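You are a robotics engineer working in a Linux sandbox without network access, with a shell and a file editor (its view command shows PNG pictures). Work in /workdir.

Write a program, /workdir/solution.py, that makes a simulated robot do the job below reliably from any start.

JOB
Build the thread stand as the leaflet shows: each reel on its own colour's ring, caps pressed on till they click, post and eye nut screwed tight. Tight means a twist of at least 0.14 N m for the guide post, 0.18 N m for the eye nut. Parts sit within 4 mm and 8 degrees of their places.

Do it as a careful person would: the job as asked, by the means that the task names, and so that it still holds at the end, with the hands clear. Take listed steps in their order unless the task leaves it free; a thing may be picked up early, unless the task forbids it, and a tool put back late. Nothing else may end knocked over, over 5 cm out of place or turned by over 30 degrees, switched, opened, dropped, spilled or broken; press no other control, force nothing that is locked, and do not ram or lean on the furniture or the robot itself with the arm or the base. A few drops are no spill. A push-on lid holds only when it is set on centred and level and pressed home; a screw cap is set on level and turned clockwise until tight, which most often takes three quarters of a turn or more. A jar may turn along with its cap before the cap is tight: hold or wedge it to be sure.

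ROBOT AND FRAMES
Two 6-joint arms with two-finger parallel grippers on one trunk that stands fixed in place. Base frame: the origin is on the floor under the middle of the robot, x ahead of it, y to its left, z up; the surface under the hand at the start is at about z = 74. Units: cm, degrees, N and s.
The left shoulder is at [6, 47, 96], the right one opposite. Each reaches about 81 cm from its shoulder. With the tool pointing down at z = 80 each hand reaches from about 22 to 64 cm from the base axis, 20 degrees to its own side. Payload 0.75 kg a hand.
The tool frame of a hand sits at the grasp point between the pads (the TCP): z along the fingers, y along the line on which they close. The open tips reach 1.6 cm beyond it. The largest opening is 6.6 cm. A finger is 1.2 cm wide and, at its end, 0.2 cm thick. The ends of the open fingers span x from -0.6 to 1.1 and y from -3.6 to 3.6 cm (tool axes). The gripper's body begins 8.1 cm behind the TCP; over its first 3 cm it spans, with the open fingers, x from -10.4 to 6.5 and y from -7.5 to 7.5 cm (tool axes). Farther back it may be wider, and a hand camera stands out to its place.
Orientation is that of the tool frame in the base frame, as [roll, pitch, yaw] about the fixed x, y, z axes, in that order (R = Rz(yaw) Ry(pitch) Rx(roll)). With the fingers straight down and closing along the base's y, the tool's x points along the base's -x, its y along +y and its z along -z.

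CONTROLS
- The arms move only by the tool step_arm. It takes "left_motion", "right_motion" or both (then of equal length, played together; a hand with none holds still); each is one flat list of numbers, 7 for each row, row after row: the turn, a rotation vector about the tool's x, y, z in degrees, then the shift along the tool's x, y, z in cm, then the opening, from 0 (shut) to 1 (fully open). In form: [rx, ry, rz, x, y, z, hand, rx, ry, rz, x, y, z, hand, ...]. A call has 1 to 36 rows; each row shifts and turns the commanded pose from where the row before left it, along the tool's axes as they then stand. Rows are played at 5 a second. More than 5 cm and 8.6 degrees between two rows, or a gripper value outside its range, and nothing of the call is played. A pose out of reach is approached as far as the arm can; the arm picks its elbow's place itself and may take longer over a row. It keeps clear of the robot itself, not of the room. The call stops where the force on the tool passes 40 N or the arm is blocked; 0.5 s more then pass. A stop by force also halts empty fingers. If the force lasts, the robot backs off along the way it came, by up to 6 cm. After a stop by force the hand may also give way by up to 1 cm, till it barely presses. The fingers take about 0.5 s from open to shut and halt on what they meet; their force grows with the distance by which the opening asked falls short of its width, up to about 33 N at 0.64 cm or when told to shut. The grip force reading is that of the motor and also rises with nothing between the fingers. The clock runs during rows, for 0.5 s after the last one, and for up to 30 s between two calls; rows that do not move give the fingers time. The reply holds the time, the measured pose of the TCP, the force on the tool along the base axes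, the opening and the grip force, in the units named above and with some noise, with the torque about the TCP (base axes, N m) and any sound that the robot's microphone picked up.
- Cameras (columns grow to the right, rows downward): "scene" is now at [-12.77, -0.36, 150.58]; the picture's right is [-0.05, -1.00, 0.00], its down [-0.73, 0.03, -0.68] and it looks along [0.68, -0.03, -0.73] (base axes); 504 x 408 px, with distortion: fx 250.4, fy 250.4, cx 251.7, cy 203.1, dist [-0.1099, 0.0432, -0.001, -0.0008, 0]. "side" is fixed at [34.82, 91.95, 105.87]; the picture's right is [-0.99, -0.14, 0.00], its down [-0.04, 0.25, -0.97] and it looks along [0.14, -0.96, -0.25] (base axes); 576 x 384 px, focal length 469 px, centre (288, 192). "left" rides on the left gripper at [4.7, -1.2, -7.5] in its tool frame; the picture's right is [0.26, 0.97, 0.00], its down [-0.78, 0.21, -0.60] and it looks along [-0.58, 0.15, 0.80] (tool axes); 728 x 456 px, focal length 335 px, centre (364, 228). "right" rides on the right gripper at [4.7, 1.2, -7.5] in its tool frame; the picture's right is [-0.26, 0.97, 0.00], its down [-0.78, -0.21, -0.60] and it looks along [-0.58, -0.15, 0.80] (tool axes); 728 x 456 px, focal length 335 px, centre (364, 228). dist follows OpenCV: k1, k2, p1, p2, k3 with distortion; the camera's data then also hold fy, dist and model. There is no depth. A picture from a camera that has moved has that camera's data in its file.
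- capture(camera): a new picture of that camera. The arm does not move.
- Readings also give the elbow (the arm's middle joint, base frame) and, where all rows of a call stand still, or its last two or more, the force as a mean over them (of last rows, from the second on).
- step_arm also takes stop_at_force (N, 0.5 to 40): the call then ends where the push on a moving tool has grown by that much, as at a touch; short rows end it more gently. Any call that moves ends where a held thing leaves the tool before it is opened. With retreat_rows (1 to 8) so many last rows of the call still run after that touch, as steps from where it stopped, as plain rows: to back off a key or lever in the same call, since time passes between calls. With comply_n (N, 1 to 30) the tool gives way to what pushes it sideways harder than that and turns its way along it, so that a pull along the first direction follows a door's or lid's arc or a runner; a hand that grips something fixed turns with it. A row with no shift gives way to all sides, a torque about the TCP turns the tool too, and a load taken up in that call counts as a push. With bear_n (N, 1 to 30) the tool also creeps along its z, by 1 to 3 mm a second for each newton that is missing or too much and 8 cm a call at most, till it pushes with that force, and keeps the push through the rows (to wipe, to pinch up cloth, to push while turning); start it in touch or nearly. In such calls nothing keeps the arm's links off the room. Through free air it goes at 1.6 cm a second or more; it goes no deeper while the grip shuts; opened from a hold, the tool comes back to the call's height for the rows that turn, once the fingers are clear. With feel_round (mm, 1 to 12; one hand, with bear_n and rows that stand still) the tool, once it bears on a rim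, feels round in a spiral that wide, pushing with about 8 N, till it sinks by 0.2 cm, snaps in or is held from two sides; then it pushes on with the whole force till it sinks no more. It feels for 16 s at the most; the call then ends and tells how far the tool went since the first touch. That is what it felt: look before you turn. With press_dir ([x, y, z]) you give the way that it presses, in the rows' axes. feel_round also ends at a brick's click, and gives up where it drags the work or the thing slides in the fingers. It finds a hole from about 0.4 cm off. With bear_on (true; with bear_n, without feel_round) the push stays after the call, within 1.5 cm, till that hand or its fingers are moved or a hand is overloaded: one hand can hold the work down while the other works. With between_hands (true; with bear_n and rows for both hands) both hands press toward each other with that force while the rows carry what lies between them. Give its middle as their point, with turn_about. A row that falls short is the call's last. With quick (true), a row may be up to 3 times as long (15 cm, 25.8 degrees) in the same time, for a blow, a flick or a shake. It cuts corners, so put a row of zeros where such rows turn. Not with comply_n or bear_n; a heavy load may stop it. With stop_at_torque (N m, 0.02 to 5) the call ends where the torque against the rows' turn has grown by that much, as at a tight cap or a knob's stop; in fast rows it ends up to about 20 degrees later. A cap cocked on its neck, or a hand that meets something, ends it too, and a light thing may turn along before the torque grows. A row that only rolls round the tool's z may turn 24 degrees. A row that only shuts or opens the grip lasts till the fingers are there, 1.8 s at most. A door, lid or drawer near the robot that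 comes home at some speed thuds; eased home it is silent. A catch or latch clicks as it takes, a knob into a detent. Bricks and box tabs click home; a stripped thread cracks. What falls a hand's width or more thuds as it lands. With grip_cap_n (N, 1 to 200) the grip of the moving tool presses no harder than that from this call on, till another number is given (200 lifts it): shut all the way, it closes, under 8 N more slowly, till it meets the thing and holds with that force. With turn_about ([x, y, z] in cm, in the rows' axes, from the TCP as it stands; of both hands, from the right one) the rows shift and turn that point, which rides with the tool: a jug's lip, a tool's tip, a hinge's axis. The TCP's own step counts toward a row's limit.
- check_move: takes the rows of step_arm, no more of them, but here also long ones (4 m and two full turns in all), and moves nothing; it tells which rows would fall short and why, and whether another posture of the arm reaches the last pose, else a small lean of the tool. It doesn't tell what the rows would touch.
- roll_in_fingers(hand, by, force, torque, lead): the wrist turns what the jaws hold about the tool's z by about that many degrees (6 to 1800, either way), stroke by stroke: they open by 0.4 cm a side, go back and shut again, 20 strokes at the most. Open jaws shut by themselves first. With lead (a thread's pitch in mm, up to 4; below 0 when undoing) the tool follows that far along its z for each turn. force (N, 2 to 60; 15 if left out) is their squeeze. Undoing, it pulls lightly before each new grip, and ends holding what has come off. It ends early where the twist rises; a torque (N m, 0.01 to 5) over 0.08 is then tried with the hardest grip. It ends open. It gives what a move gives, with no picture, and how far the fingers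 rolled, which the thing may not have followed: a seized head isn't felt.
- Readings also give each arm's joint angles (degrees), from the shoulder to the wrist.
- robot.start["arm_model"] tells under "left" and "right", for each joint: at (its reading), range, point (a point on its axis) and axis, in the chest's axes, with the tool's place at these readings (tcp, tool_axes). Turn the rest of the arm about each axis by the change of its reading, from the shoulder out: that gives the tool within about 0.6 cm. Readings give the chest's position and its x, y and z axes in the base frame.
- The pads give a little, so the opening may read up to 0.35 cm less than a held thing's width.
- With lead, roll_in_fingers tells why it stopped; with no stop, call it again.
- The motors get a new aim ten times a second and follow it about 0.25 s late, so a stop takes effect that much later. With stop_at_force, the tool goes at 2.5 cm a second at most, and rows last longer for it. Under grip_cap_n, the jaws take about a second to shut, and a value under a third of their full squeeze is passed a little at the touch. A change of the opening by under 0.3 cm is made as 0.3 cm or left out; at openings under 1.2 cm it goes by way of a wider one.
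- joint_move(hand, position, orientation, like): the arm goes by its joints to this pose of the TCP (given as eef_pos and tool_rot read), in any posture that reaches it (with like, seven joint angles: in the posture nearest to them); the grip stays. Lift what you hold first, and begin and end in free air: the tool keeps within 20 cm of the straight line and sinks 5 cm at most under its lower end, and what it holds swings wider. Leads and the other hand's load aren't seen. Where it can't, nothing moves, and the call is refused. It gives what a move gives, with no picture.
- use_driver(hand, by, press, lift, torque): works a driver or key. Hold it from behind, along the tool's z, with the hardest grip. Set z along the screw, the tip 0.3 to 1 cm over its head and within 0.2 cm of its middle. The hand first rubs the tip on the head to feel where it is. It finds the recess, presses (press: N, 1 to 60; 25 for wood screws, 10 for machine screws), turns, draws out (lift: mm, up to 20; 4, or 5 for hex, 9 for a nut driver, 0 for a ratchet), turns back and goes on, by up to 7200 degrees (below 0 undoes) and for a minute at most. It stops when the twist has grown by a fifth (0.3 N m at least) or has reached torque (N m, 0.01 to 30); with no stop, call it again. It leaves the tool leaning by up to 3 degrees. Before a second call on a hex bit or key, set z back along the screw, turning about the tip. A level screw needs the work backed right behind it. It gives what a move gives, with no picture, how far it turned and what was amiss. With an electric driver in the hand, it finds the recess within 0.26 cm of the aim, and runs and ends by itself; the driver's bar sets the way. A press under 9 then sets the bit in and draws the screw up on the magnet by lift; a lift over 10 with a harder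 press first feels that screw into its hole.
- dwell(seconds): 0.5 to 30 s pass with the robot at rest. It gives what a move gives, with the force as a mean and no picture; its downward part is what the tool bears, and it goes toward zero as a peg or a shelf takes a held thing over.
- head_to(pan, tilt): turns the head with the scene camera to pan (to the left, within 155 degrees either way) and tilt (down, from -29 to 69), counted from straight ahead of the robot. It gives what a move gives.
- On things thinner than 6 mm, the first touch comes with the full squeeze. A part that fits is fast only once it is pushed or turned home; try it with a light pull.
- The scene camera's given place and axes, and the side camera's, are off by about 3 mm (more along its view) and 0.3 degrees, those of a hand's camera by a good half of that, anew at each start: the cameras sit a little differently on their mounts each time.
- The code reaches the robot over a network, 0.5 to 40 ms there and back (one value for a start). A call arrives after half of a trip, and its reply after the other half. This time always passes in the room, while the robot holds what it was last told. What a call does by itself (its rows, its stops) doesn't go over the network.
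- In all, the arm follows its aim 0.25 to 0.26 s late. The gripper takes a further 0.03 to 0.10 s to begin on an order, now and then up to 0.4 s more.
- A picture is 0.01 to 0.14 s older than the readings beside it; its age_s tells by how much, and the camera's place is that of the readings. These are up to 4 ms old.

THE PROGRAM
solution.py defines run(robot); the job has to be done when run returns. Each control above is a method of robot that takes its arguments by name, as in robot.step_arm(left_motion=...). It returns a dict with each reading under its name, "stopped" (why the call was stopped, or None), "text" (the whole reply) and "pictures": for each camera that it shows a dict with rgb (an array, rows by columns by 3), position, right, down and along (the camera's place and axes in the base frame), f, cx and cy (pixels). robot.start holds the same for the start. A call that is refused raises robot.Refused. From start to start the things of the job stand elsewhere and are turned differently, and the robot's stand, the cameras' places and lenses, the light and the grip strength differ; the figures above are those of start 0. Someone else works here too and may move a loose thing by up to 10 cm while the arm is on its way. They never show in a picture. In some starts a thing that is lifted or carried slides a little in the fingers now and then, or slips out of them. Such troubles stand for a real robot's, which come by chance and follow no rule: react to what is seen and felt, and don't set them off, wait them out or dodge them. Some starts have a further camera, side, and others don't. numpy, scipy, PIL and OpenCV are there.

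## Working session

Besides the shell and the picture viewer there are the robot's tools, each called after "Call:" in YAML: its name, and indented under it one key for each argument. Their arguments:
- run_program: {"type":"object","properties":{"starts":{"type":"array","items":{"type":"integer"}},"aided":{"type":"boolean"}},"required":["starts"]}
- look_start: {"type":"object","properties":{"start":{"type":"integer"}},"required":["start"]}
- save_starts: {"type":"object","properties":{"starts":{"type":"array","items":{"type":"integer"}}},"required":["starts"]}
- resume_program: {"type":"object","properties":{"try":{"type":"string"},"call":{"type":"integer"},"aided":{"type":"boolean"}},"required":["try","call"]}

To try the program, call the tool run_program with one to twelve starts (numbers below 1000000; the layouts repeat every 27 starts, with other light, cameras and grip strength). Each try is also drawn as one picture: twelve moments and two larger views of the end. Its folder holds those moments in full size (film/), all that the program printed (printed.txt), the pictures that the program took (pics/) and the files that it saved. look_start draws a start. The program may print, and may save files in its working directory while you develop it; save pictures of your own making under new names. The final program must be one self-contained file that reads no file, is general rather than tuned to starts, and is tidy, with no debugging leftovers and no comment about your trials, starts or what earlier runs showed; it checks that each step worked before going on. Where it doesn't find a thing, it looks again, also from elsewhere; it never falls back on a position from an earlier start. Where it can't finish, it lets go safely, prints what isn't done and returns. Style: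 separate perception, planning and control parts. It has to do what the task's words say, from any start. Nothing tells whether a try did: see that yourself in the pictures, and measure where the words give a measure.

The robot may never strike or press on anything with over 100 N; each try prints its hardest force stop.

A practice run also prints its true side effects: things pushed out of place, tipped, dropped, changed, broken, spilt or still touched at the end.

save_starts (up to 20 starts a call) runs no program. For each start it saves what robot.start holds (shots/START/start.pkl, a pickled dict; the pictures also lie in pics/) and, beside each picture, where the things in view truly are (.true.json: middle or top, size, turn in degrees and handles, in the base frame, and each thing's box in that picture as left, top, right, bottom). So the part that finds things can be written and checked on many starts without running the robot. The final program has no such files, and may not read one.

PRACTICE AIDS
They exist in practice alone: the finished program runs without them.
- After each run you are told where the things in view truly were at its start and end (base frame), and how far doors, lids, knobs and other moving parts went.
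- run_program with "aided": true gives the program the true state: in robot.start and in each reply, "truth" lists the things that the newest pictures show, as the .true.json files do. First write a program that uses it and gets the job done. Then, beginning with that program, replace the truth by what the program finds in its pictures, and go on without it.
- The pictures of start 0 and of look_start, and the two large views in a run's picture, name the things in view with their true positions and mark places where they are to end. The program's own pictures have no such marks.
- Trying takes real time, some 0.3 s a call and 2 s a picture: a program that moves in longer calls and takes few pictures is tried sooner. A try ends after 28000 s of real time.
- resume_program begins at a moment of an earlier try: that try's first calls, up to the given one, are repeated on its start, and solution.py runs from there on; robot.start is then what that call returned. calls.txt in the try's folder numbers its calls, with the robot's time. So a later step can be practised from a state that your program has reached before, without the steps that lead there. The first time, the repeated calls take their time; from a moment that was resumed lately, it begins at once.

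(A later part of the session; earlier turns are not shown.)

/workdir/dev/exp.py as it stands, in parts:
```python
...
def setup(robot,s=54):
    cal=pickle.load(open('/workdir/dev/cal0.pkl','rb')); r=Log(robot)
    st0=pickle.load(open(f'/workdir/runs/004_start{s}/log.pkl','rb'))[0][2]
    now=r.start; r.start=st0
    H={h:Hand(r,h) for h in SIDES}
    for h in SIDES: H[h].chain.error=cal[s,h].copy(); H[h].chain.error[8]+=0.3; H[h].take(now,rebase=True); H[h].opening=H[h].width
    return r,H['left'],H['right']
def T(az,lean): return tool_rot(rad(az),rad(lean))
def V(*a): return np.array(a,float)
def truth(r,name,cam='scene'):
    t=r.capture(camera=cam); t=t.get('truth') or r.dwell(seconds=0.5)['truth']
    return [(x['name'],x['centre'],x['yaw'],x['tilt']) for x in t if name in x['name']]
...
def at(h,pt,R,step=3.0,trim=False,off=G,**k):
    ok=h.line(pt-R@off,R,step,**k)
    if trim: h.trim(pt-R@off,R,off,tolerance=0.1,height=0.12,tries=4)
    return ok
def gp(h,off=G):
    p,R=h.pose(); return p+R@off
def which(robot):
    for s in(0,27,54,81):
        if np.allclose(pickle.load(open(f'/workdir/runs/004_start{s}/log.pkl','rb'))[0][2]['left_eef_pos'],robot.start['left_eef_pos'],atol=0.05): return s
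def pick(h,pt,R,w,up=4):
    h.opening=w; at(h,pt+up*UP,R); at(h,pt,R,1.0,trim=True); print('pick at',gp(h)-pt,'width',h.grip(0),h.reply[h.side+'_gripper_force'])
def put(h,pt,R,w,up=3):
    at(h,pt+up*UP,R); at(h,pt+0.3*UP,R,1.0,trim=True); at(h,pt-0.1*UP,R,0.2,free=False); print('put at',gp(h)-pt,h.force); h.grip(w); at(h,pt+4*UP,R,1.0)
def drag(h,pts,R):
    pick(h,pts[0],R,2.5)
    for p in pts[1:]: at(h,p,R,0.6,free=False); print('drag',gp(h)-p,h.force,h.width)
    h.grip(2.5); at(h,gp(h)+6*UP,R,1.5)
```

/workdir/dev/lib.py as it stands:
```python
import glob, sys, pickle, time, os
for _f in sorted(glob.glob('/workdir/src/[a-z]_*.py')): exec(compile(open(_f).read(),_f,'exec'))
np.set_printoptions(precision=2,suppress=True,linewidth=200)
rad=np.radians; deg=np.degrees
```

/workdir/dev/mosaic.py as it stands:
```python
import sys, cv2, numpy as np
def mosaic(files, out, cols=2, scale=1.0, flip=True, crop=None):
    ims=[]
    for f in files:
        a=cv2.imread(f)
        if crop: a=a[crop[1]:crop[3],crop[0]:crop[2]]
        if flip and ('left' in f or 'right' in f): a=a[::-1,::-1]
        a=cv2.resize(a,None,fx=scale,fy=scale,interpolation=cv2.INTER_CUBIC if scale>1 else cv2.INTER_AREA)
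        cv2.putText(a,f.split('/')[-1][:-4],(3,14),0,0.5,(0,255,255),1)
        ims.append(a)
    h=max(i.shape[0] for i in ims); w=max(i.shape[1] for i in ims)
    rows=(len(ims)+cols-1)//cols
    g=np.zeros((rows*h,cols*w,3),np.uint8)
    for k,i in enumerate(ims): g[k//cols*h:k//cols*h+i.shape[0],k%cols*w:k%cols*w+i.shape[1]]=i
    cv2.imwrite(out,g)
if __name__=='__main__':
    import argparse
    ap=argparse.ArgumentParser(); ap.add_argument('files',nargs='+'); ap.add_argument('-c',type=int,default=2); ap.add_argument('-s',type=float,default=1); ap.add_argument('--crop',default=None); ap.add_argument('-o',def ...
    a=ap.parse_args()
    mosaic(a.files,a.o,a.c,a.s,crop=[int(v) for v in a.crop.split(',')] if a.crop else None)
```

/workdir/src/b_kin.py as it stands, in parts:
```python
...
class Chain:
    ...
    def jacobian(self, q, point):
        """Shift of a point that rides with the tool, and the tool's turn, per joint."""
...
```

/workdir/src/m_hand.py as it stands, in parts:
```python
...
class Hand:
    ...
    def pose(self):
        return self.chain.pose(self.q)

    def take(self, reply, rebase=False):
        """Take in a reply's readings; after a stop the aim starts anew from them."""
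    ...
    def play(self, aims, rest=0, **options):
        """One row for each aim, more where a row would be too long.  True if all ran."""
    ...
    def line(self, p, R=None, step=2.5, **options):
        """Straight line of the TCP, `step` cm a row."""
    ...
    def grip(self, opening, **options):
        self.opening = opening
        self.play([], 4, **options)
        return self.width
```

View /workdir/view/m.png

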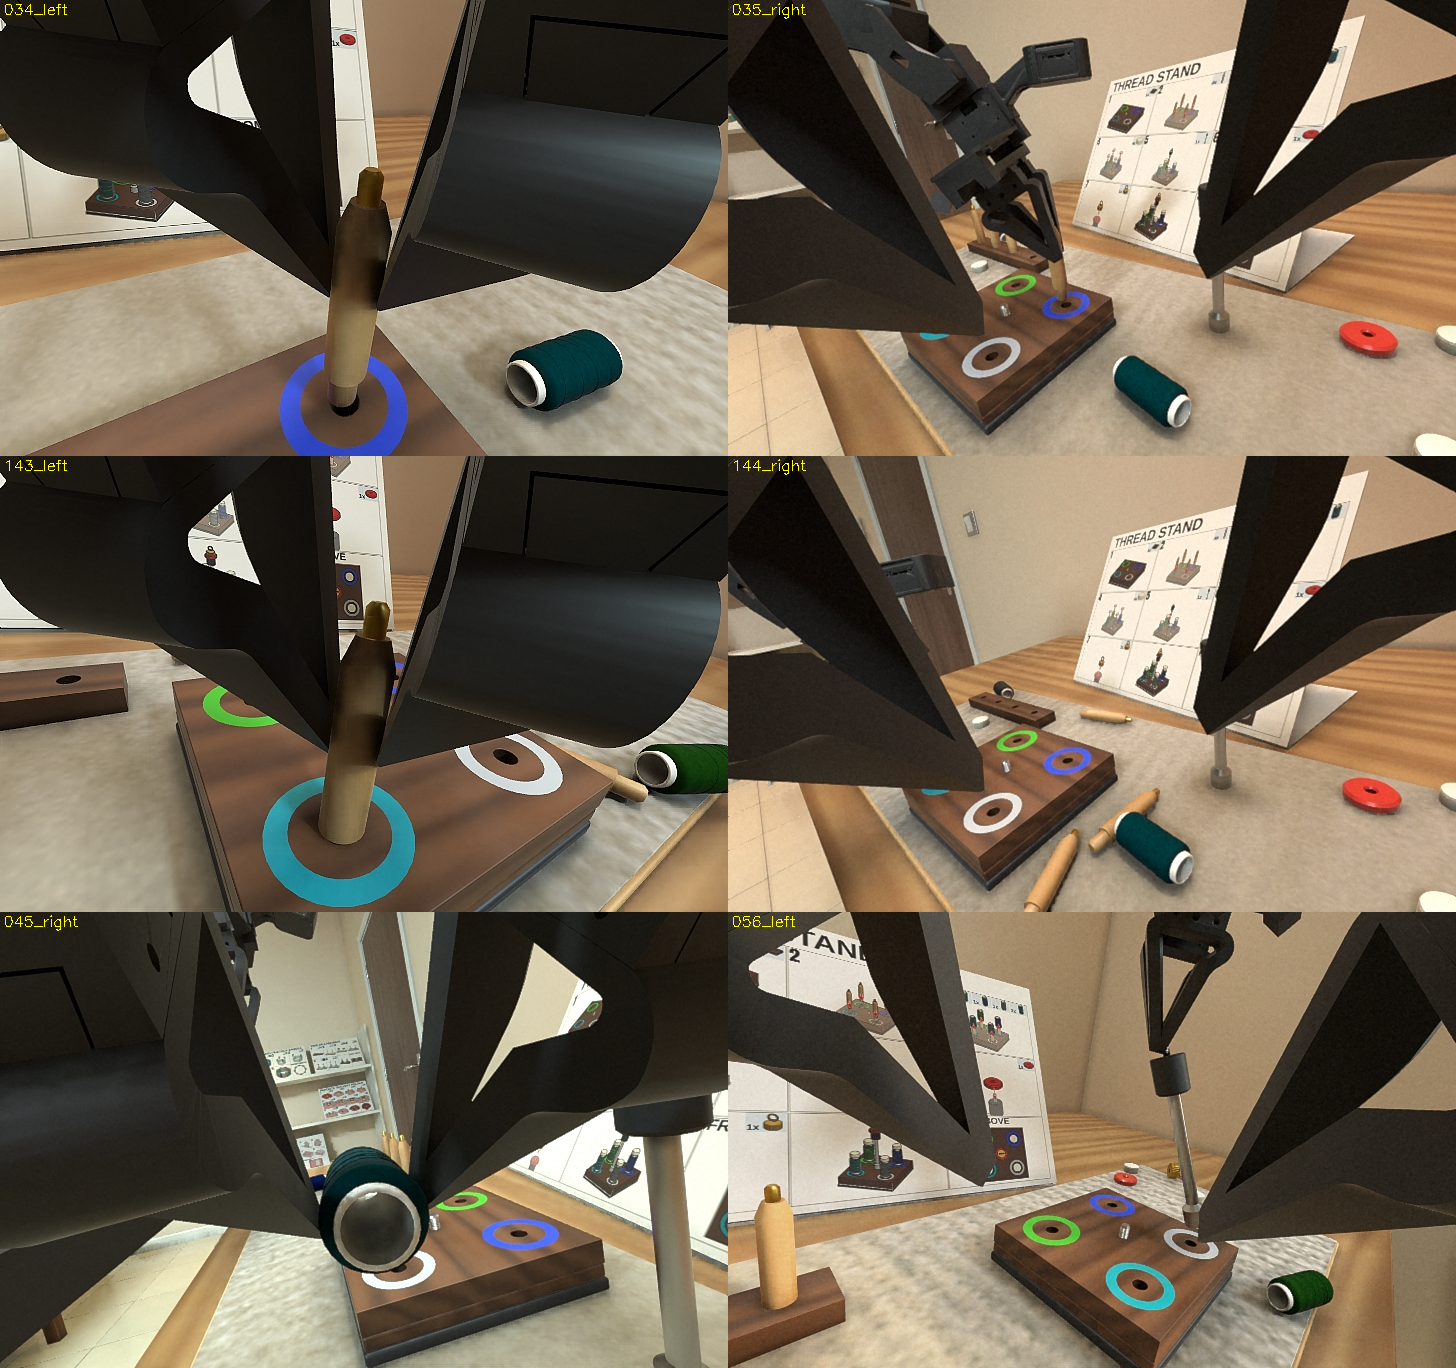

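```bash
cd /workdir/runs; ls 007_start27/film 007_start81/pics | tr '\n' ' '; c=(007_start27/pics/*_right.png); d=(007_start81/pics/*_left.png); python3 /workdir/dev/mosaic.py ${c[2]} ${c[4]} ${d[2]} ${d[3]} -o /workdir/view/m.png
```

```text
007_start27/film: 00_0s.png 01_7s.png 02_18s.png 03_23s.png 04_34s.png 05_34s.png 06_40s.png 07_46s.png 08_57s.png 09_62s.png 10_69s.png 11_69s.png  007_start81/pics: 000_left.json 000_left.png 000_right.json 000_right.png 000_scene.json 000_scene.png 000_side.json 000_side.png 036_scene.json 036_scene.png 056_left.json 056_left.png 057_right.json 057_right.png 063_left.json 063_left.png 064_right.json 064_right.png 065_scene.json 065_scene.png 068_scene.json 068_scene.png 074_scene.json 074_scene.png 075_scene.json 075_scene.png 077_scene.json 077_scene.png 078_scene.json 078_scene.png 080_scene.json 080_scene.png 081_scene.json 081_scene.png 083_scene.json 083_scene.png 084_scene.json 084_scene.png 085_left.json 085_left.png 
```

View /workdir/view/m.png

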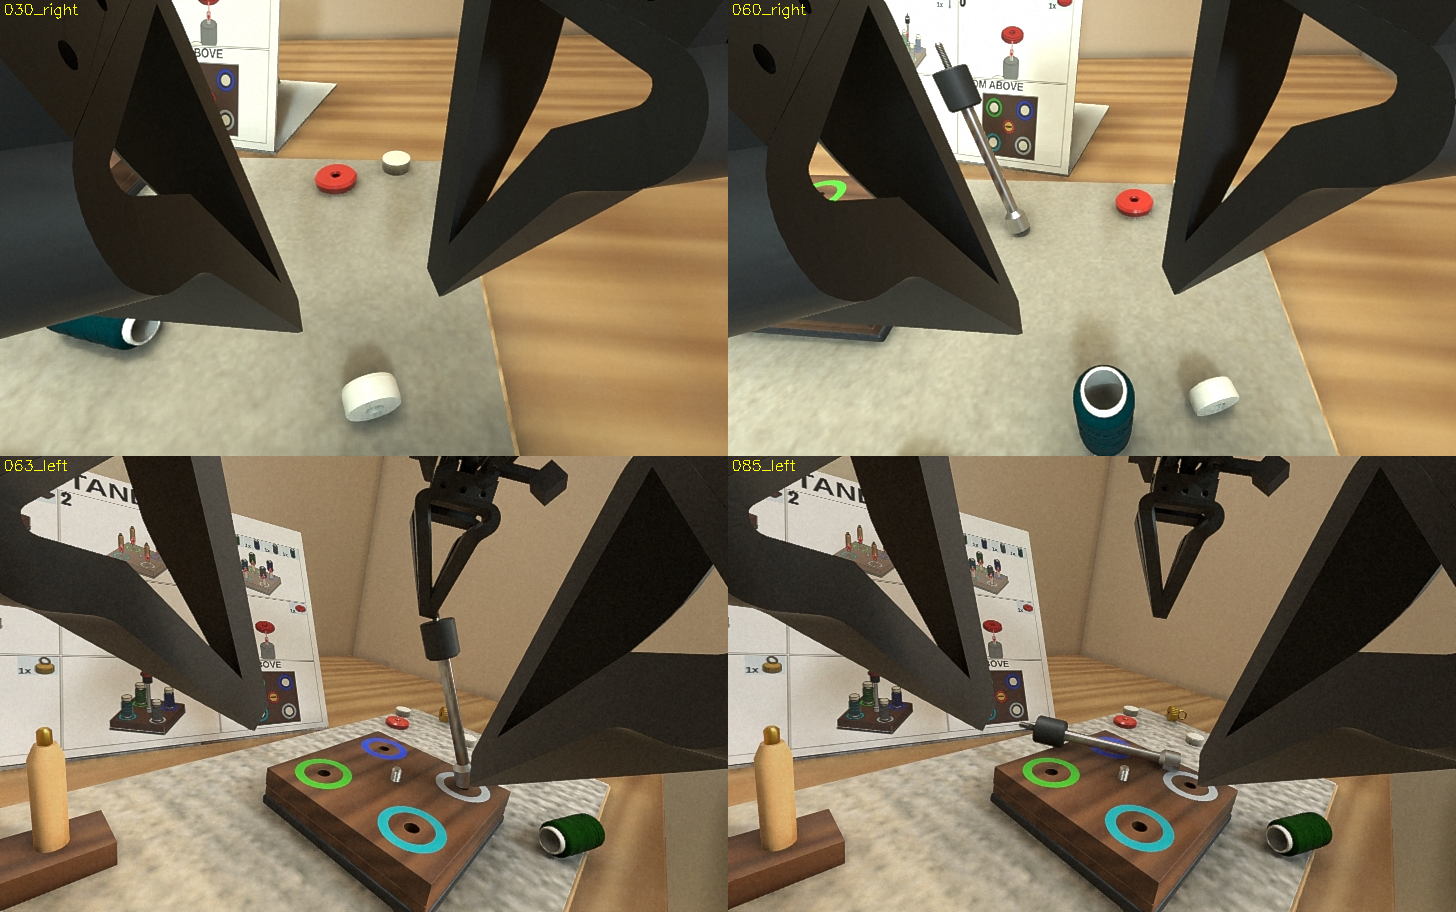

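```bash
cd /workdir
cat >> dev/exp.py <<'E'
def feel(r,h,n,mm=4):
    R=h.pose()[1]; t=r.last['time']; a=gp(h)
    h.take(r.step_arm(**{h.side+'_motion':[0,0,0,0,0,0,0]*3},bear_n=n,feel_round=mm,press_dir=[float(v) for v in R.T@-UP]),True)
    print('  feel',round(h.reply['time']-t,1),gp(h)-a,h.force,h.width)
def shove(r,h,F):
    J=h.chain.jacobian(h.q,gp(h)); q=h.q.copy()
    for f in F:
        h.play([q+h.sag+(J[:3].T@V(0,0,-f))/100/h.STIFFNESS+h.FRICTION*V(0,1,1,0,0,0)],1); print('  shove',f,gp(h),h.force)
    h.goal=h.q.copy()
E
cat > solution.py <<'E'
exec(open('/workdir/dev/exp.py').read())
def run(robot):
    s=which(robot); r,L,Rh=setup(robot,s)
    Rh.line(V(30,-45,100),T(0,0),4); L.line(V(35,20,100),T(0,0),4)
    if s in(54,0):
        B=V(47.5,2.5,0)
        for i,(y,sg,e) in enumerate([(16.5,(1,-1),(0,0)),(21.5,(-1,-1),(0.15,0.15)),(26.5,(1,1),(-0.2,0.2)),(31.5,(-1,1),(0.2,-0.2))]):
            R=T(-25,32); at(L,V(51.5,y,90),R); pick(L,V(51.5,y,79.0),R,3.2,up=6); z0=gp(L)[2]
            at(L,V(51.5,y,84),R,1.0); at(L,V(51.5,y,91),R,2.0)
            H=B+V(4.21*sg[0]+e[0],4.21*sg[1]+e[1],0); H[2]=78.4+(z0-75.2)
            R=T(-45,32); at(L,V(H[0],H[1],91),R)
            at(L,H+0.2*UP,R,1.0,trim=True); r.capture(camera='left'); print(gp(L)-H)
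            if s==54: feel(r,L,15)
            else: shove(r,L,[2,4,8]); feel(r,L,15)
            print(gp(L)-H); r.capture(camera='left')
            at(L,gp(L),R,0.5,free=False); L.grip(3.2); at(L,V(H[0],H[1],91),R,1.5)
        print(truth(r,'spindle'))
        for c,sg in(((46.6,24.1,75.1),(-1,1)),((38.1,41.8,74.0),(1,1))):
            R=T(-25,25); at(L,V(c[0],c[1],89),R); pick(L,V(c[0],c[1],c[2]+0.7),R,4); z0=gp(L)[2]-c[2]; at(L,V(c[0],c[1],89),R)
            R=T(-45,25); H=B+V(4.21*sg[0],4.21*sg[1],85.15+z0); at(L,H+3*UP,R); at(L,H+0.2*UP,R,1.0,trim=True); r.capture(camera='left'); print(gp(L)-H)
            if s==54: feel(r,L,22)
            else: shove(r,L,[2,4,8,12,16,20,25])
            print(gp(L)-H); r.capture(camera='left'); at(L,gp(L),R,0.5,free=False); L.grip(4); at(L,V(H[0],H[1],91),R,1.5); print(truth(r,'cap','left'))
    else:
        R=T(75,0); at(Rh,V(40.9,-11.1,86),R); pick(Rh,V(40.9,-11.1,76.2),R,4.5); at(Rh,V(40.9,-12,84),R); put(Rh,V(36,-30,76.2),R,4.5)
        R=T(47,48); at(Rh,V(48,-33,84),R); pick(Rh,V(52.5,-31.1,76.35),R,4.2); at(Rh,V(50,-31,82),R); r.capture(camera='right')
        R=T(20,-37); at(Rh,V(42,-24,82),R); put(Rh,V(42,-24,75.9),R,4.2); print(truth(r,'nut'))
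        Rh.line(V(30,-45,100),T(0,0),4)
        drag(L,[V(47.5,2.5,78.95),V(39,1.5,79.1),V(38.5,-7,79.1)],T(-45,25)); L.line(V(40,20,95),T(-25,25)); b=truth(r,'base'); print(b); B=V(*b[0][1])
        L.opening=6.6; L.line(V(33,10,90),T(-60,45))
        R=T(38,2); at(Rh,V(45,-18,96),T(38,2)); pick(Rh,V(51.5,-11.5,87.2),R,4.5,up=4.5); z0=gp(Rh)[2]
        at(Rh,V(51.5,-11.5,90),R,0.6); at(Rh,V(50.5,-12,93),R,1.0); H=V(B[0],B[1],79.4+z0-75.1); at(Rh,H+1.5*UP,R,1.5); at(Rh,H+0.3*UP,R,1,trim=True); r.capture(camera='left'); r.capture(camera='right')
        feel(r,Rh,8); print(gp(Rh)-H); r.capture(camera='left'); print(truth(r,'post'),len(r.log))
        for i in range(3):
            Rh.take(r.roll_in_fingers(hand='right',by=720,force=25,torque=0.2,lead=1.0),True); print(Rh.reply['time'],gp(Rh)-H,Rh.width,truth(r,'post'),truth(r,'base'))
            if Rh.reply['stopped']: break
        r.capture(camera='left'); Rh.grip(5); at(Rh,gp(Rh)+5*UP,R,1)
        P=truth(r,'post')[0][1]; top=P[2]+7.6; print(len(r.log))
        R=T(30,15); at(Rh,V(45,-25,95),R); d=truth(r,'disc')[0][1]; at(Rh,V(d[0],d[1],85),R); pick(Rh,V(d[0],d[1],75.65),R,5.2); z0=gp(Rh)[2]-75.1
        at(Rh,V(48,-24,96),R); H=V(P[0],P[1],top+z0); at(Rh,H+2*UP,R); at(Rh,H+0.3*UP,R,1,trim=True); r.capture(camera='left'); r.capture(camera='right')
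        feel(r,Rh,6); print(gp(Rh)-H); r.capture(camera='left'); at(Rh,gp(Rh),R,0.5,free=False); Rh.grip(5.2); at(Rh,H+3*UP,R,1); print(truth(r,'disc'),len(r.log))
        R=T(35,0); at(Rh,V(42,-24,96),R); d=truth(r,'nut')[0][1]; at(Rh,V(d[0],d[1],85),R); pick(Rh,V(d[0],d[1],75.7),R,4.2); z0=gp(Rh)[2]-75.1
        at(Rh,V(42,-24,96),R); H=V(P[0],P[1],top+z0); at(Rh,H+2*UP,R); at(Rh,H+0.3*UP,R,1,trim=True); r.capture(camera='left'); r.capture(camera='right')
        feel(r,Rh,6); print(gp(Rh)-H); r.capture(camera='left'); print(truth(r,'nut'),len(r.log))
        for i in range(3):
            Rh.take(r.roll_in_fingers(hand='right',by=720,force=25,torque=0.24,lead=0.8),True); print(Rh.reply['time'],gp(Rh)-H,Rh.width,truth(r,'nut'),truth(r,'base'))
            if Rh.reply['stopped']: break
        r.capture(camera='left'); Rh.grip(5); at(Rh,gp(Rh)+4*UP,R,1); r.capture(camera='left')
E
```

```text
(no output)
```

Call:
run_program:
  starts: [54,0,81]
  aided: true

```text
start 54: the program ran to its end; ended at 258 s after 124 calls; force stops 0; side effects: none; picture: runs/008_start54/film.png
truly, at the start (base frame, cm): thread stand base middle [47.5, 2.5, 77.2], turned -90.0 degrees; spindle middle [51.5, 31.5, 79.4], turned -90.0 degrees; teal silk reel middle [40.9, -11.1, 76.5], turned -2.0 degrees; spindle middle [51.5, 26.5, 79.4], turned -90.0 degrees; silver silk reel middle [55.5, 31.4, 76.5], turned -2.0 degrees; spindle middle [51.5, 21.5, 79.4], turned -90.0 degrees; blue silk reel middle [38.4, 36.9, 76.5], turned 69.0 degrees; spindle middle [51.5, 16.5, 79.4], turned -90.0 degrees; green silk reel middle [31.0, -12.7, 76.5], turned -3.0 degrees; tension disc middle [55.4, -21.7, 75.5], turned -169.0 degrees; reel cap middle [46.6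, 24.1, 75.7], turned 33.0 degrees; reel cap middle [38.1, 41.8, 74.6], turned -128.0 degrees; reel cap middle [57.9, -26.7, 75.7], turned 164.0 degrees; reel cap middle [46.2, -25.9, 75.7], turned 78.0 degrees; guide post middle [51.5, -11.5, 82.7], turned -90.0 degrees; eye nut middle [51.9, -31.7, 76.4], turned -133.0 degrees
truly, at the end (base frame, cm): thread stand base middle [47.8, 2.2, 77.2], turned -88.0 degrees; spindle middle [43.4, 6.3, 81.0], turned -133.0 degrees; teal silk reel middle [40.9, -11.1, 76.5], turned -4.0 degrees; spindle middle [51.9, 6.5, 81.0], turned -111.0 degrees; silver silk reel middle [55.5, 31.4, 76.5], turned -4.0 degrees; spindle middle [43.7, -2.2, 81.0], turned -118.0 degrees; blue silk reel middle [38.4, 36.9, 76.5], turned 69.0 degrees; spindle middle [51.8, -6.5, 75.8], turned -100.0 degrees; green silk reel middle [31.0, -12.7, 76.5], turned -5.0 degrees; tension disc middle [55.4, -21.7, 75.5], turned -169.0 degrees; reel cap middle [43.4, 6.3, 84.9], turned 2.0 degrees; reel cap middle [43.4, 8.6, 78.9], turned -106.0 degrees; reel cap middle [57.9, -26.7, 75.7], turned 164.0 degrees; reel cap middle [46.2, -25.9, 75.7], turned 78.0 degrees; guide post middle [51.5, -11.5, 82.7], turned -90.0 degrees; eye nut middle [52.1, -31.8, 76.4], turned -44.0 degrees
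pick at [-0.05  0.01 -0.11] width 1.29 33.1
[ 0.11 -0.03  0.14]
   #18 step_arm None ['the left tool went since the first touch: [-0.03, -0.11, -0.15]']
  feel 19.0 [ 0.36 -0.64 -0.39] [ 0.52 -0.51  8.73] 1.27
[ 0.47 -0.66 -0.26]
pick at [0.03 0.08 0.05] width 1.28 32.7
[-0.01  0.06  0.18]
   #37 step_arm stopped in row 3 (left hand): it sank and bears again, or is held from two sides; the commanded pose is now the measured one ['the left tool went since the first touch: [-0.21, 0.15, -0.79]', 'stopped in row 3 (left hand): it sank and bears again, or is held from two sides; the commanded pose is now the measured one']
  feel 17.0 [ 0.12 -0.42 -1.83] [-0.93  2.37  8.97] 1.28
[ 0.11 -0.36 -1.65]
pick at [-0.04 -0.14  0.12] width 1.29 32.9
[0.04 0.03 0.3 ]
   #58 step_arm None ['the left tool went since the first touch: [0.22, -0.15, -0.25]']
  feel 19.0 [ 0.56 -0.59 -2.15] [-0.65  0.45  9.06] 1.28
[ 0.6  -0.56 -1.85]
pick at [ 0.05  0.01 -0.09] width 1.29 33.4
[ 0.05 -0.01  0.11]
   #76 step_arm stopped in row 3 (left hand): it sank and bears again, or is held from two sides; the commanded pose is now the measured one ['the left tool went since the first touch: [-0.4, 0.21, -1.69]', 'stopped in row 3 (left hand): it sank and bears again, or is held from two sides; the commanded pose is now the measured one']
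  feel 10.3 [-0.03 -0.19 -1.94] [ 0.05 -1.25  8.43] 1.27
[ 0.02 -0.2  -1.83]
[('spindle', [43.5, 6.3, 81.0], -124.0, 0), ('spindle', [51.8, 6.5, 81.0], -117.0, 0), ('spindle', [43.7, -2.1, 81.0], -118.0, 0), ('spindle', [51.8, -6.5, 75.8], -100.0, 90)]
pick at [-0.13 -0.1  -0.11] width 2.44 33.0
[ 0.02 -0.05  0.14]
   #98 step_arm None ['the left tool went since the first touch: [0.5, -0.06, -0.14]']
  feel 18.3 [ 0.71 -0.43 -1.06] [ 0.73 -0.44  9.57] 2.44
[ 0.73 -0.48 -0.93]
   #101 step_arm None ['heard: snap']
[('reel cap', [43.4, 6.3, 84.9], 2.0, 1), ('reel cap', [38.1, 41.8, 74.6], -128.0, 0), ('reel cap', [57.9, -26.7, 75.7], 164.0, 0), ('reel cap', [46.2, -25.9, 75.7], 78.0, 0)]
pick at [-0.04 -0.04 -0.02] width 2.37 33.5
[-0.14  0.05  0.09]
   #119 step_arm None ['the left tool went since the first touch: [-0.11, 0.1, -0.03]']
  feel 17.6 [ 0.22 -0.13 -0.01] [-0.35  0.35  9.51] 2.36
[ 0.08 -0.08  0.08]
[('reel cap', [43.4, 6.3, 84.9], 2.0, 1), ('reel cap', [43.4, 8.6, 78.9], -106.0, 0), ('reel cap', [57.9, -26.7, 75.7], 164.0, 0), ('reel cap', [46.2, -25.9, 75.7], 78.0, 0)]

start 0: the program ran to its end; ended at 234 s after 142 calls; force stops 1, the hardest at 45 N; side effects: none; picture: runs/008_start0/film.png
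truly, at the start (base frame, cm): thread stand base middle [47.5, 2.5, 77.2], turned -90.0 degrees; spindle middle [51.5, 31.5, 79.4], turned -90.0 degrees; teal silk reel middle [40.9, -11.1, 76.5], turned -2.0 degrees; spindle middle [51.5, 26.5, 79.4], turned -90.0 degrees; silver silk reel middle [55.5, 31.4, 76.5], turned -2.0 degrees; spindle middle [51.5, 21.5, 79.4], turned -90.0 degrees; blue silk reel middle [38.4, 36.9, 76.5], turned 69.0 degrees; spindle middle [51.5, 16.5, 79.4], turned -90.0 degrees; green silk reel middle [31.0, -12.7, 76.5], turned -3.0 degrees; tension disc middle [55.4, -21.7, 75.5], turned -169.0 degrees; reel cap middle [46.6, 24.1, 75.7], turned 33.0 degrees; reel cap middle [38.1, 41.8, 74.6], turned -128.0 degrees; reel cap middle [57.9, -26.7, 75.7], turned 164.0 degrees; reel cap middle [46.2, -25.9, 75.7], turned 78.0 degrees; guide post middle [51.5, -11.5, 82.7], turned -90.0 degrees; eye nut middle [51.9, -31.7, 76.4], turned -133.0 degrees
truly, at the end (base frame, cm): thread stand base middle [47.3, 2.7, 77.2], turned -90.0 degrees; spindle middle [43.1, 7.0, 81.0], turned -45.0 degrees; teal silk reel middle [40.9, -11.1, 76.5], turned -3.0 degrees; spindle middle [49.4, 13.4, 77.9], turned -34.0 degrees; silver silk reel middle [55.5, 31.4, 76.5], turned -3.0 degrees; spindle middle [45.2, -3.4, 79.0], turned -135.0 degrees; blue silk reel middle [38.4, 36.9, 76.5], turned 69.0 degrees; spindle middle [51.5, -1.5, 81.0], turned -119.0 degrees; green silk reel middle [31.0, -12.7, 76.5], turned -4.0 degrees; tension disc middle [55.4, -21.7, 75.5], turned -169.0 degrees; reel cap middle [43.1, 7.0, 84.9], turned 80.0 degrees; reel cap middle [42.3, 39.9, 74.6], turned -1.0 degrees; reel cap middle [57.9, -26.7, 75.7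], turned 164.0 degrees; reel cap middle [46.2, -25.9, 75.7], turned 78.0 degrees; guide post middle [51.5, -11.5, 82.7], turned -90.0 degrees; eye nut middle [52.1, -31.8, 76.4], turned -44.0 degrees
.75  7.21 85.19] [ 0.5 -1.2  5.6]
  shove 12 [42.77  7.28 85.16] [ 1.5 -3.6  8.5]
   #107 step_arm None ['heard: snap']
  shove 16 [42.58  7.4  84.98] [ 2.3 -2.5 12.8]
  shove 20 [42.51  7.54 84.95] [ 2.4 -2.2 16.3]
  shove 25 [42.35  7.79 84.86] [ 1.3 -1.5 20.6]
[-0.94  1.08 -1.03]
[('reel cap', [43.1, 7.0, 84.9], 80.0, 0), ('reel cap', [38.1, 41.8, 74.6], -128.0, 0), ('reel cap', [57.9, -26.7, 75.7], 164.0, 0), ('reel cap', [46.2, -25.9, 75.7], 78.0, 0)]
   #122 step_arm stopped in row 1 (left hand): the force on the tool passed its limit at 45 N (the readings are from after the stop); the commanded pose is now the measured one ['stops so far: 1, the hardest at 45 N', 'stopped in row 1 (left hand): the force on the tool passed its limit at 45 N (the readings are from after the stop); the commanded pose is now the measured one']
pick at [-0.45  1.26 -0.11] width 2.6 0.0
   #123 step_arm None ['stops so far: 1, the hardest at 45 N']
   #124 step_arm None ['stops so far: 1, the hardest at 45 N']
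   #125 step_arm None ['stops so far: 1, the hardest at 45 N']
   #126 step_arm None ['stops so far: 1, the hardest at 45 N']
   #127 step_arm None ['stops so far: 1, the hardest at 45 N']
   #128 step_arm None ['stops so far: 1, the hardest at 45 N']
   #129 step_arm None ['stops so far: 1, the hardest at 45 N']
[-0.13 -0.22  0.06]
   #131 step_arm None ['stops so far: 1, the hardest at 45 N']
  shove 2 [51.37  6.48 85.66] [ 1.2 -1.1  1.9]
   #132 step_arm None ['stops so far: 1, the hardest at 45 N']
  shove 4 [51.26  6.67 85.32] [ 1.6 -2.   1.5]
   #133 step_arm None ['stops so far: 1, the hardest at 45 N']
  shove 8 [50.96  7.02 84.48] [ 1.6 -0.9  1.9]
   #134 step_arm None ['stops so far: 1, the hardest at 45 N']
  shove 12 [50.64  7.45 83.6 ] [ 1.  -2.2  2.1]
   #135 step_arm None ['stops so far: 1, the hardest at 45 N']
  shove 16 [50.19  7.81 82.59] [ 2.3 -1.8  3.2]
   #136 step_arm None ['stops so far: 1, the hardest at 45 N']
  shove 20 [49.95  8.18 81.9 ] [0.4 0.3 1.7]
   #137 step_arm None ['stops so far: 1, the hardest at 45 N']
  shove 25 [49.47  8.78 80.75] [ 1.5 -1.3  1.6]
[-2.24  2.07 -5.01]
   #139 step_arm None ['stops so far: 1, the hardest at 45 N']
   #140 step_arm None ['stops so far: 1, the hardest at 45 N']
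   #141 step_arm None ['stops so far: 1, the hardest at 45 N']
[('reel cap', [43.1, 7.0, 84.9], 80.0, 0), ('reel cap', [42.3, 39.9, 74.6], -1.0, 0), ('reel cap', [57.9, -26.7, 75.7], 164.0, 0), ('reel cap', [46.2, -25.9, 75.7], 78.0, 0)]

start 81: the program ran to its end; ended at 234 s after 127 calls; force stops 0; side effects: creel base is still touched; picture: runs/008_start81/film.png
truly, at the start (base frame, cm): thread stand base middle [47.5, 2.5, 77.2], turned -90.0 degrees; spindle middle [51.5, 31.5, 79.4], turned -90.0 degrees; teal silk reel middle [40.9, -11.1, 76.5], turned -2.0 degrees; spindle middle [51.5, 26.5, 79.4], turned -90.0 degrees; silver silk reel middle [55.5, 31.4, 76.5], turned -2.0 degrees; spindle middle [51.5, 21.5, 79.4], turned -90.0 degrees; blue silk reel middle [38.4, 36.9, 76.5], turned 69.0 degrees; spindle middle [51.5, 16.5, 79.4], turned -90.0 degrees; green silk reel middle [31.0, -12.7, 76.5], turned -3.0 degrees; tension disc middle [55.4, -21.7, 75.5], turned -169.0 degrees; reel cap middle [46.6, 24.1, 75.7], turned 33.0 degrees; reel cap middle [38.1, 41.8, 74.6], turned -128.0 degrees; reel cap middle [57.9, -26.7, 75.7], turned 164.0 degrees; reel cap middle [46.2, -25.9, 75.7], turned 78.0 degrees; guide post middle [51.5, -11.5, 82.7], turned -90.0 degrees; eye nut middle [51.9, -31.7, 76.4], turned -133.0 degrees
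truly, at the end (base frame, cm): thread stand base middle [39.7, -5.9, 77.2], turned -88.0 degrees; spindle middle [51.5, 31.5, 79.4], turned -90.0 degrees; teal silk reel middle [36.1, -30.0, 76.5], turned -156.0 degrees; spindle middle [51.5, 26.5, 79.4], turned -90.0 degrees; silver silk reel middle [55.5, 31.4, 76.5], turned -162.0 degrees; spindle middle [51.5, 21.5, 79.4], turned -90.0 degrees; blue silk reel middle [38.4, 36.9, 76.5], turned 75.0 degrees; spindle middle [51.5, 16.5, 79.4], turned -90.0 degrees; green silk reel middle [30.2, -13.8, 76.5], turned 165.0 degrees; tension disc middle [49.6, -0.3, 75.5], turned -133.0 degrees; reel cap middle [46.6, 24.1, 75.7], turned 33.0 degrees; reel cap middle [38.1, 41.8, 74.6], turned -128.0 degrees; reel cap middle [57.9, -26.7, 75.7], turned 164.0 degrees; reel cap middle [46.2, -25.9, 75.7], turned 78.0 degrees; guide post middle [49.9, -3.4, 77.8], turned -6.0 degrees; eye nut middle [49.8, 0.5, 77.6], turned -91.0 degrees
pick at [-0.03  0.09 -0.03] width 2.7 33.1
put at [ 0.08  0.12 -0.02] [-4.1 -2.   2.7]
pick at [-0.02  0.01 -0.03] width 2.4 33.1
put at [ 0.09  0.14 -0.1 ] [ 9.9  4.6 -2.5]
[('eye nut', [42.1, -23.9, 76.7], 8.0, 0)]
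pick at [-0.04 -0.06  0.07] width 0.72 32.9
drag [ 1.86  1.17 -0.02] [ 9.9 -4.4 -4. ] 0.72
drag [ 1.81  1.31 -0.04] [-6.  17.2  4.5] 0.72
[('thread stand base', [40.3, -5.7, 77.2], -90.0, 0)]
pick at [-0.23  0.14  0.14] width 2.46 32.9
   #67 step_arm None ['the right tool went since the first touch: [0.02, 0.01, -0.21]']
  feel 17.5 [ 0.33  0.25 -0.57] [ 0.88 -0.64  9.04] 2.43
[ 0.29  0.19 -0.2 ]
[('guide post', [40.7, -5.5, 87.0], -94.0, 1)] 69
   #70 roll_in_fingers the grip shut on nothing ['fingers rolled: 8.0', 'strokes: 1', 'stopped: the grip shut on nothing']
131.6 [ 0.33  0.17 -0.22] 0.0 [('guide post', [49.8, -2.6, 78.1], -53.0, 108)] [('thread stand base', [40.3, -5.7, 77.2], -90.0, 0)]
76
pick at [ 0.22 -0.04  0.17] width 3.45 32.7
  feel 12.6 [-0.01  0.82 -7.37] [3.43 2.56 3.28] 3.45
[ 0.25  0.66 -6.78]
[('tension disc', [49.6, -0.3, 75.5], -133.0, 180)] 101
pick at [-0.01 -0.07 -0.07] width 2.43 32.8
   #119 step_arm None ['the right tool went since the first touch: [-0.61, 0.74, -0.37]']
  feel 18.3 [-0.47  1.36 -7.33] [-2.33 -2.72  3.42] 2.43
[-0.53  1.28 -7.05]
[('eye nut', [49.3, -1.5, 80.2], 9.0, 13)] 121
   #122 roll_in_fingers the grip shut on nothing ['fingers rolled: 140.0', 'strokes: 2', 'stopped: the grip shut on nothing']
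232.1 [-0.41  2.31 -7.9 ] 0.3 [('eye nut', [49.6, 0.5, 77.7], -90.0, 8)] [('thread stand base', [40.0, -5.8, 77.2], -89.0, 0)]
```

```bash
cd /workdir; ls; ls src dev runs; wc -l src/* dev/*.py
```

```text
dev
pics
runs
shots
solution.py
src
start0
view
dev:
__pycache__
cal0.pkl
cal1.py
cal2.py
cal3.py
cal4.py
exp.py
kin.py
lib.py
mosaic.py
rig.py
ringfit.py

runs:
003_start0
004_start0
004_start27
004_start54
004_start81
005_start54
006_start54
007_start27
007_start54
007_start81
008_start0
008_start54
008_start81

src:
a_head.py
b_kin.py
m_hand.py
   16 src/a_head.py
  140 src/b_kin.py
  125 src/m_hand.py
   20 dev/cal1.py
   33 dev/cal2.py
   54 dev/cal3.py
   37 dev/cal4.py
   52 dev/exp.py
   35 dev/kin.py
    4 dev/lib.py
   20 dev/mosaic.py
   33 dev/rig.py
   75 dev/ringfit.py
  644 total
```

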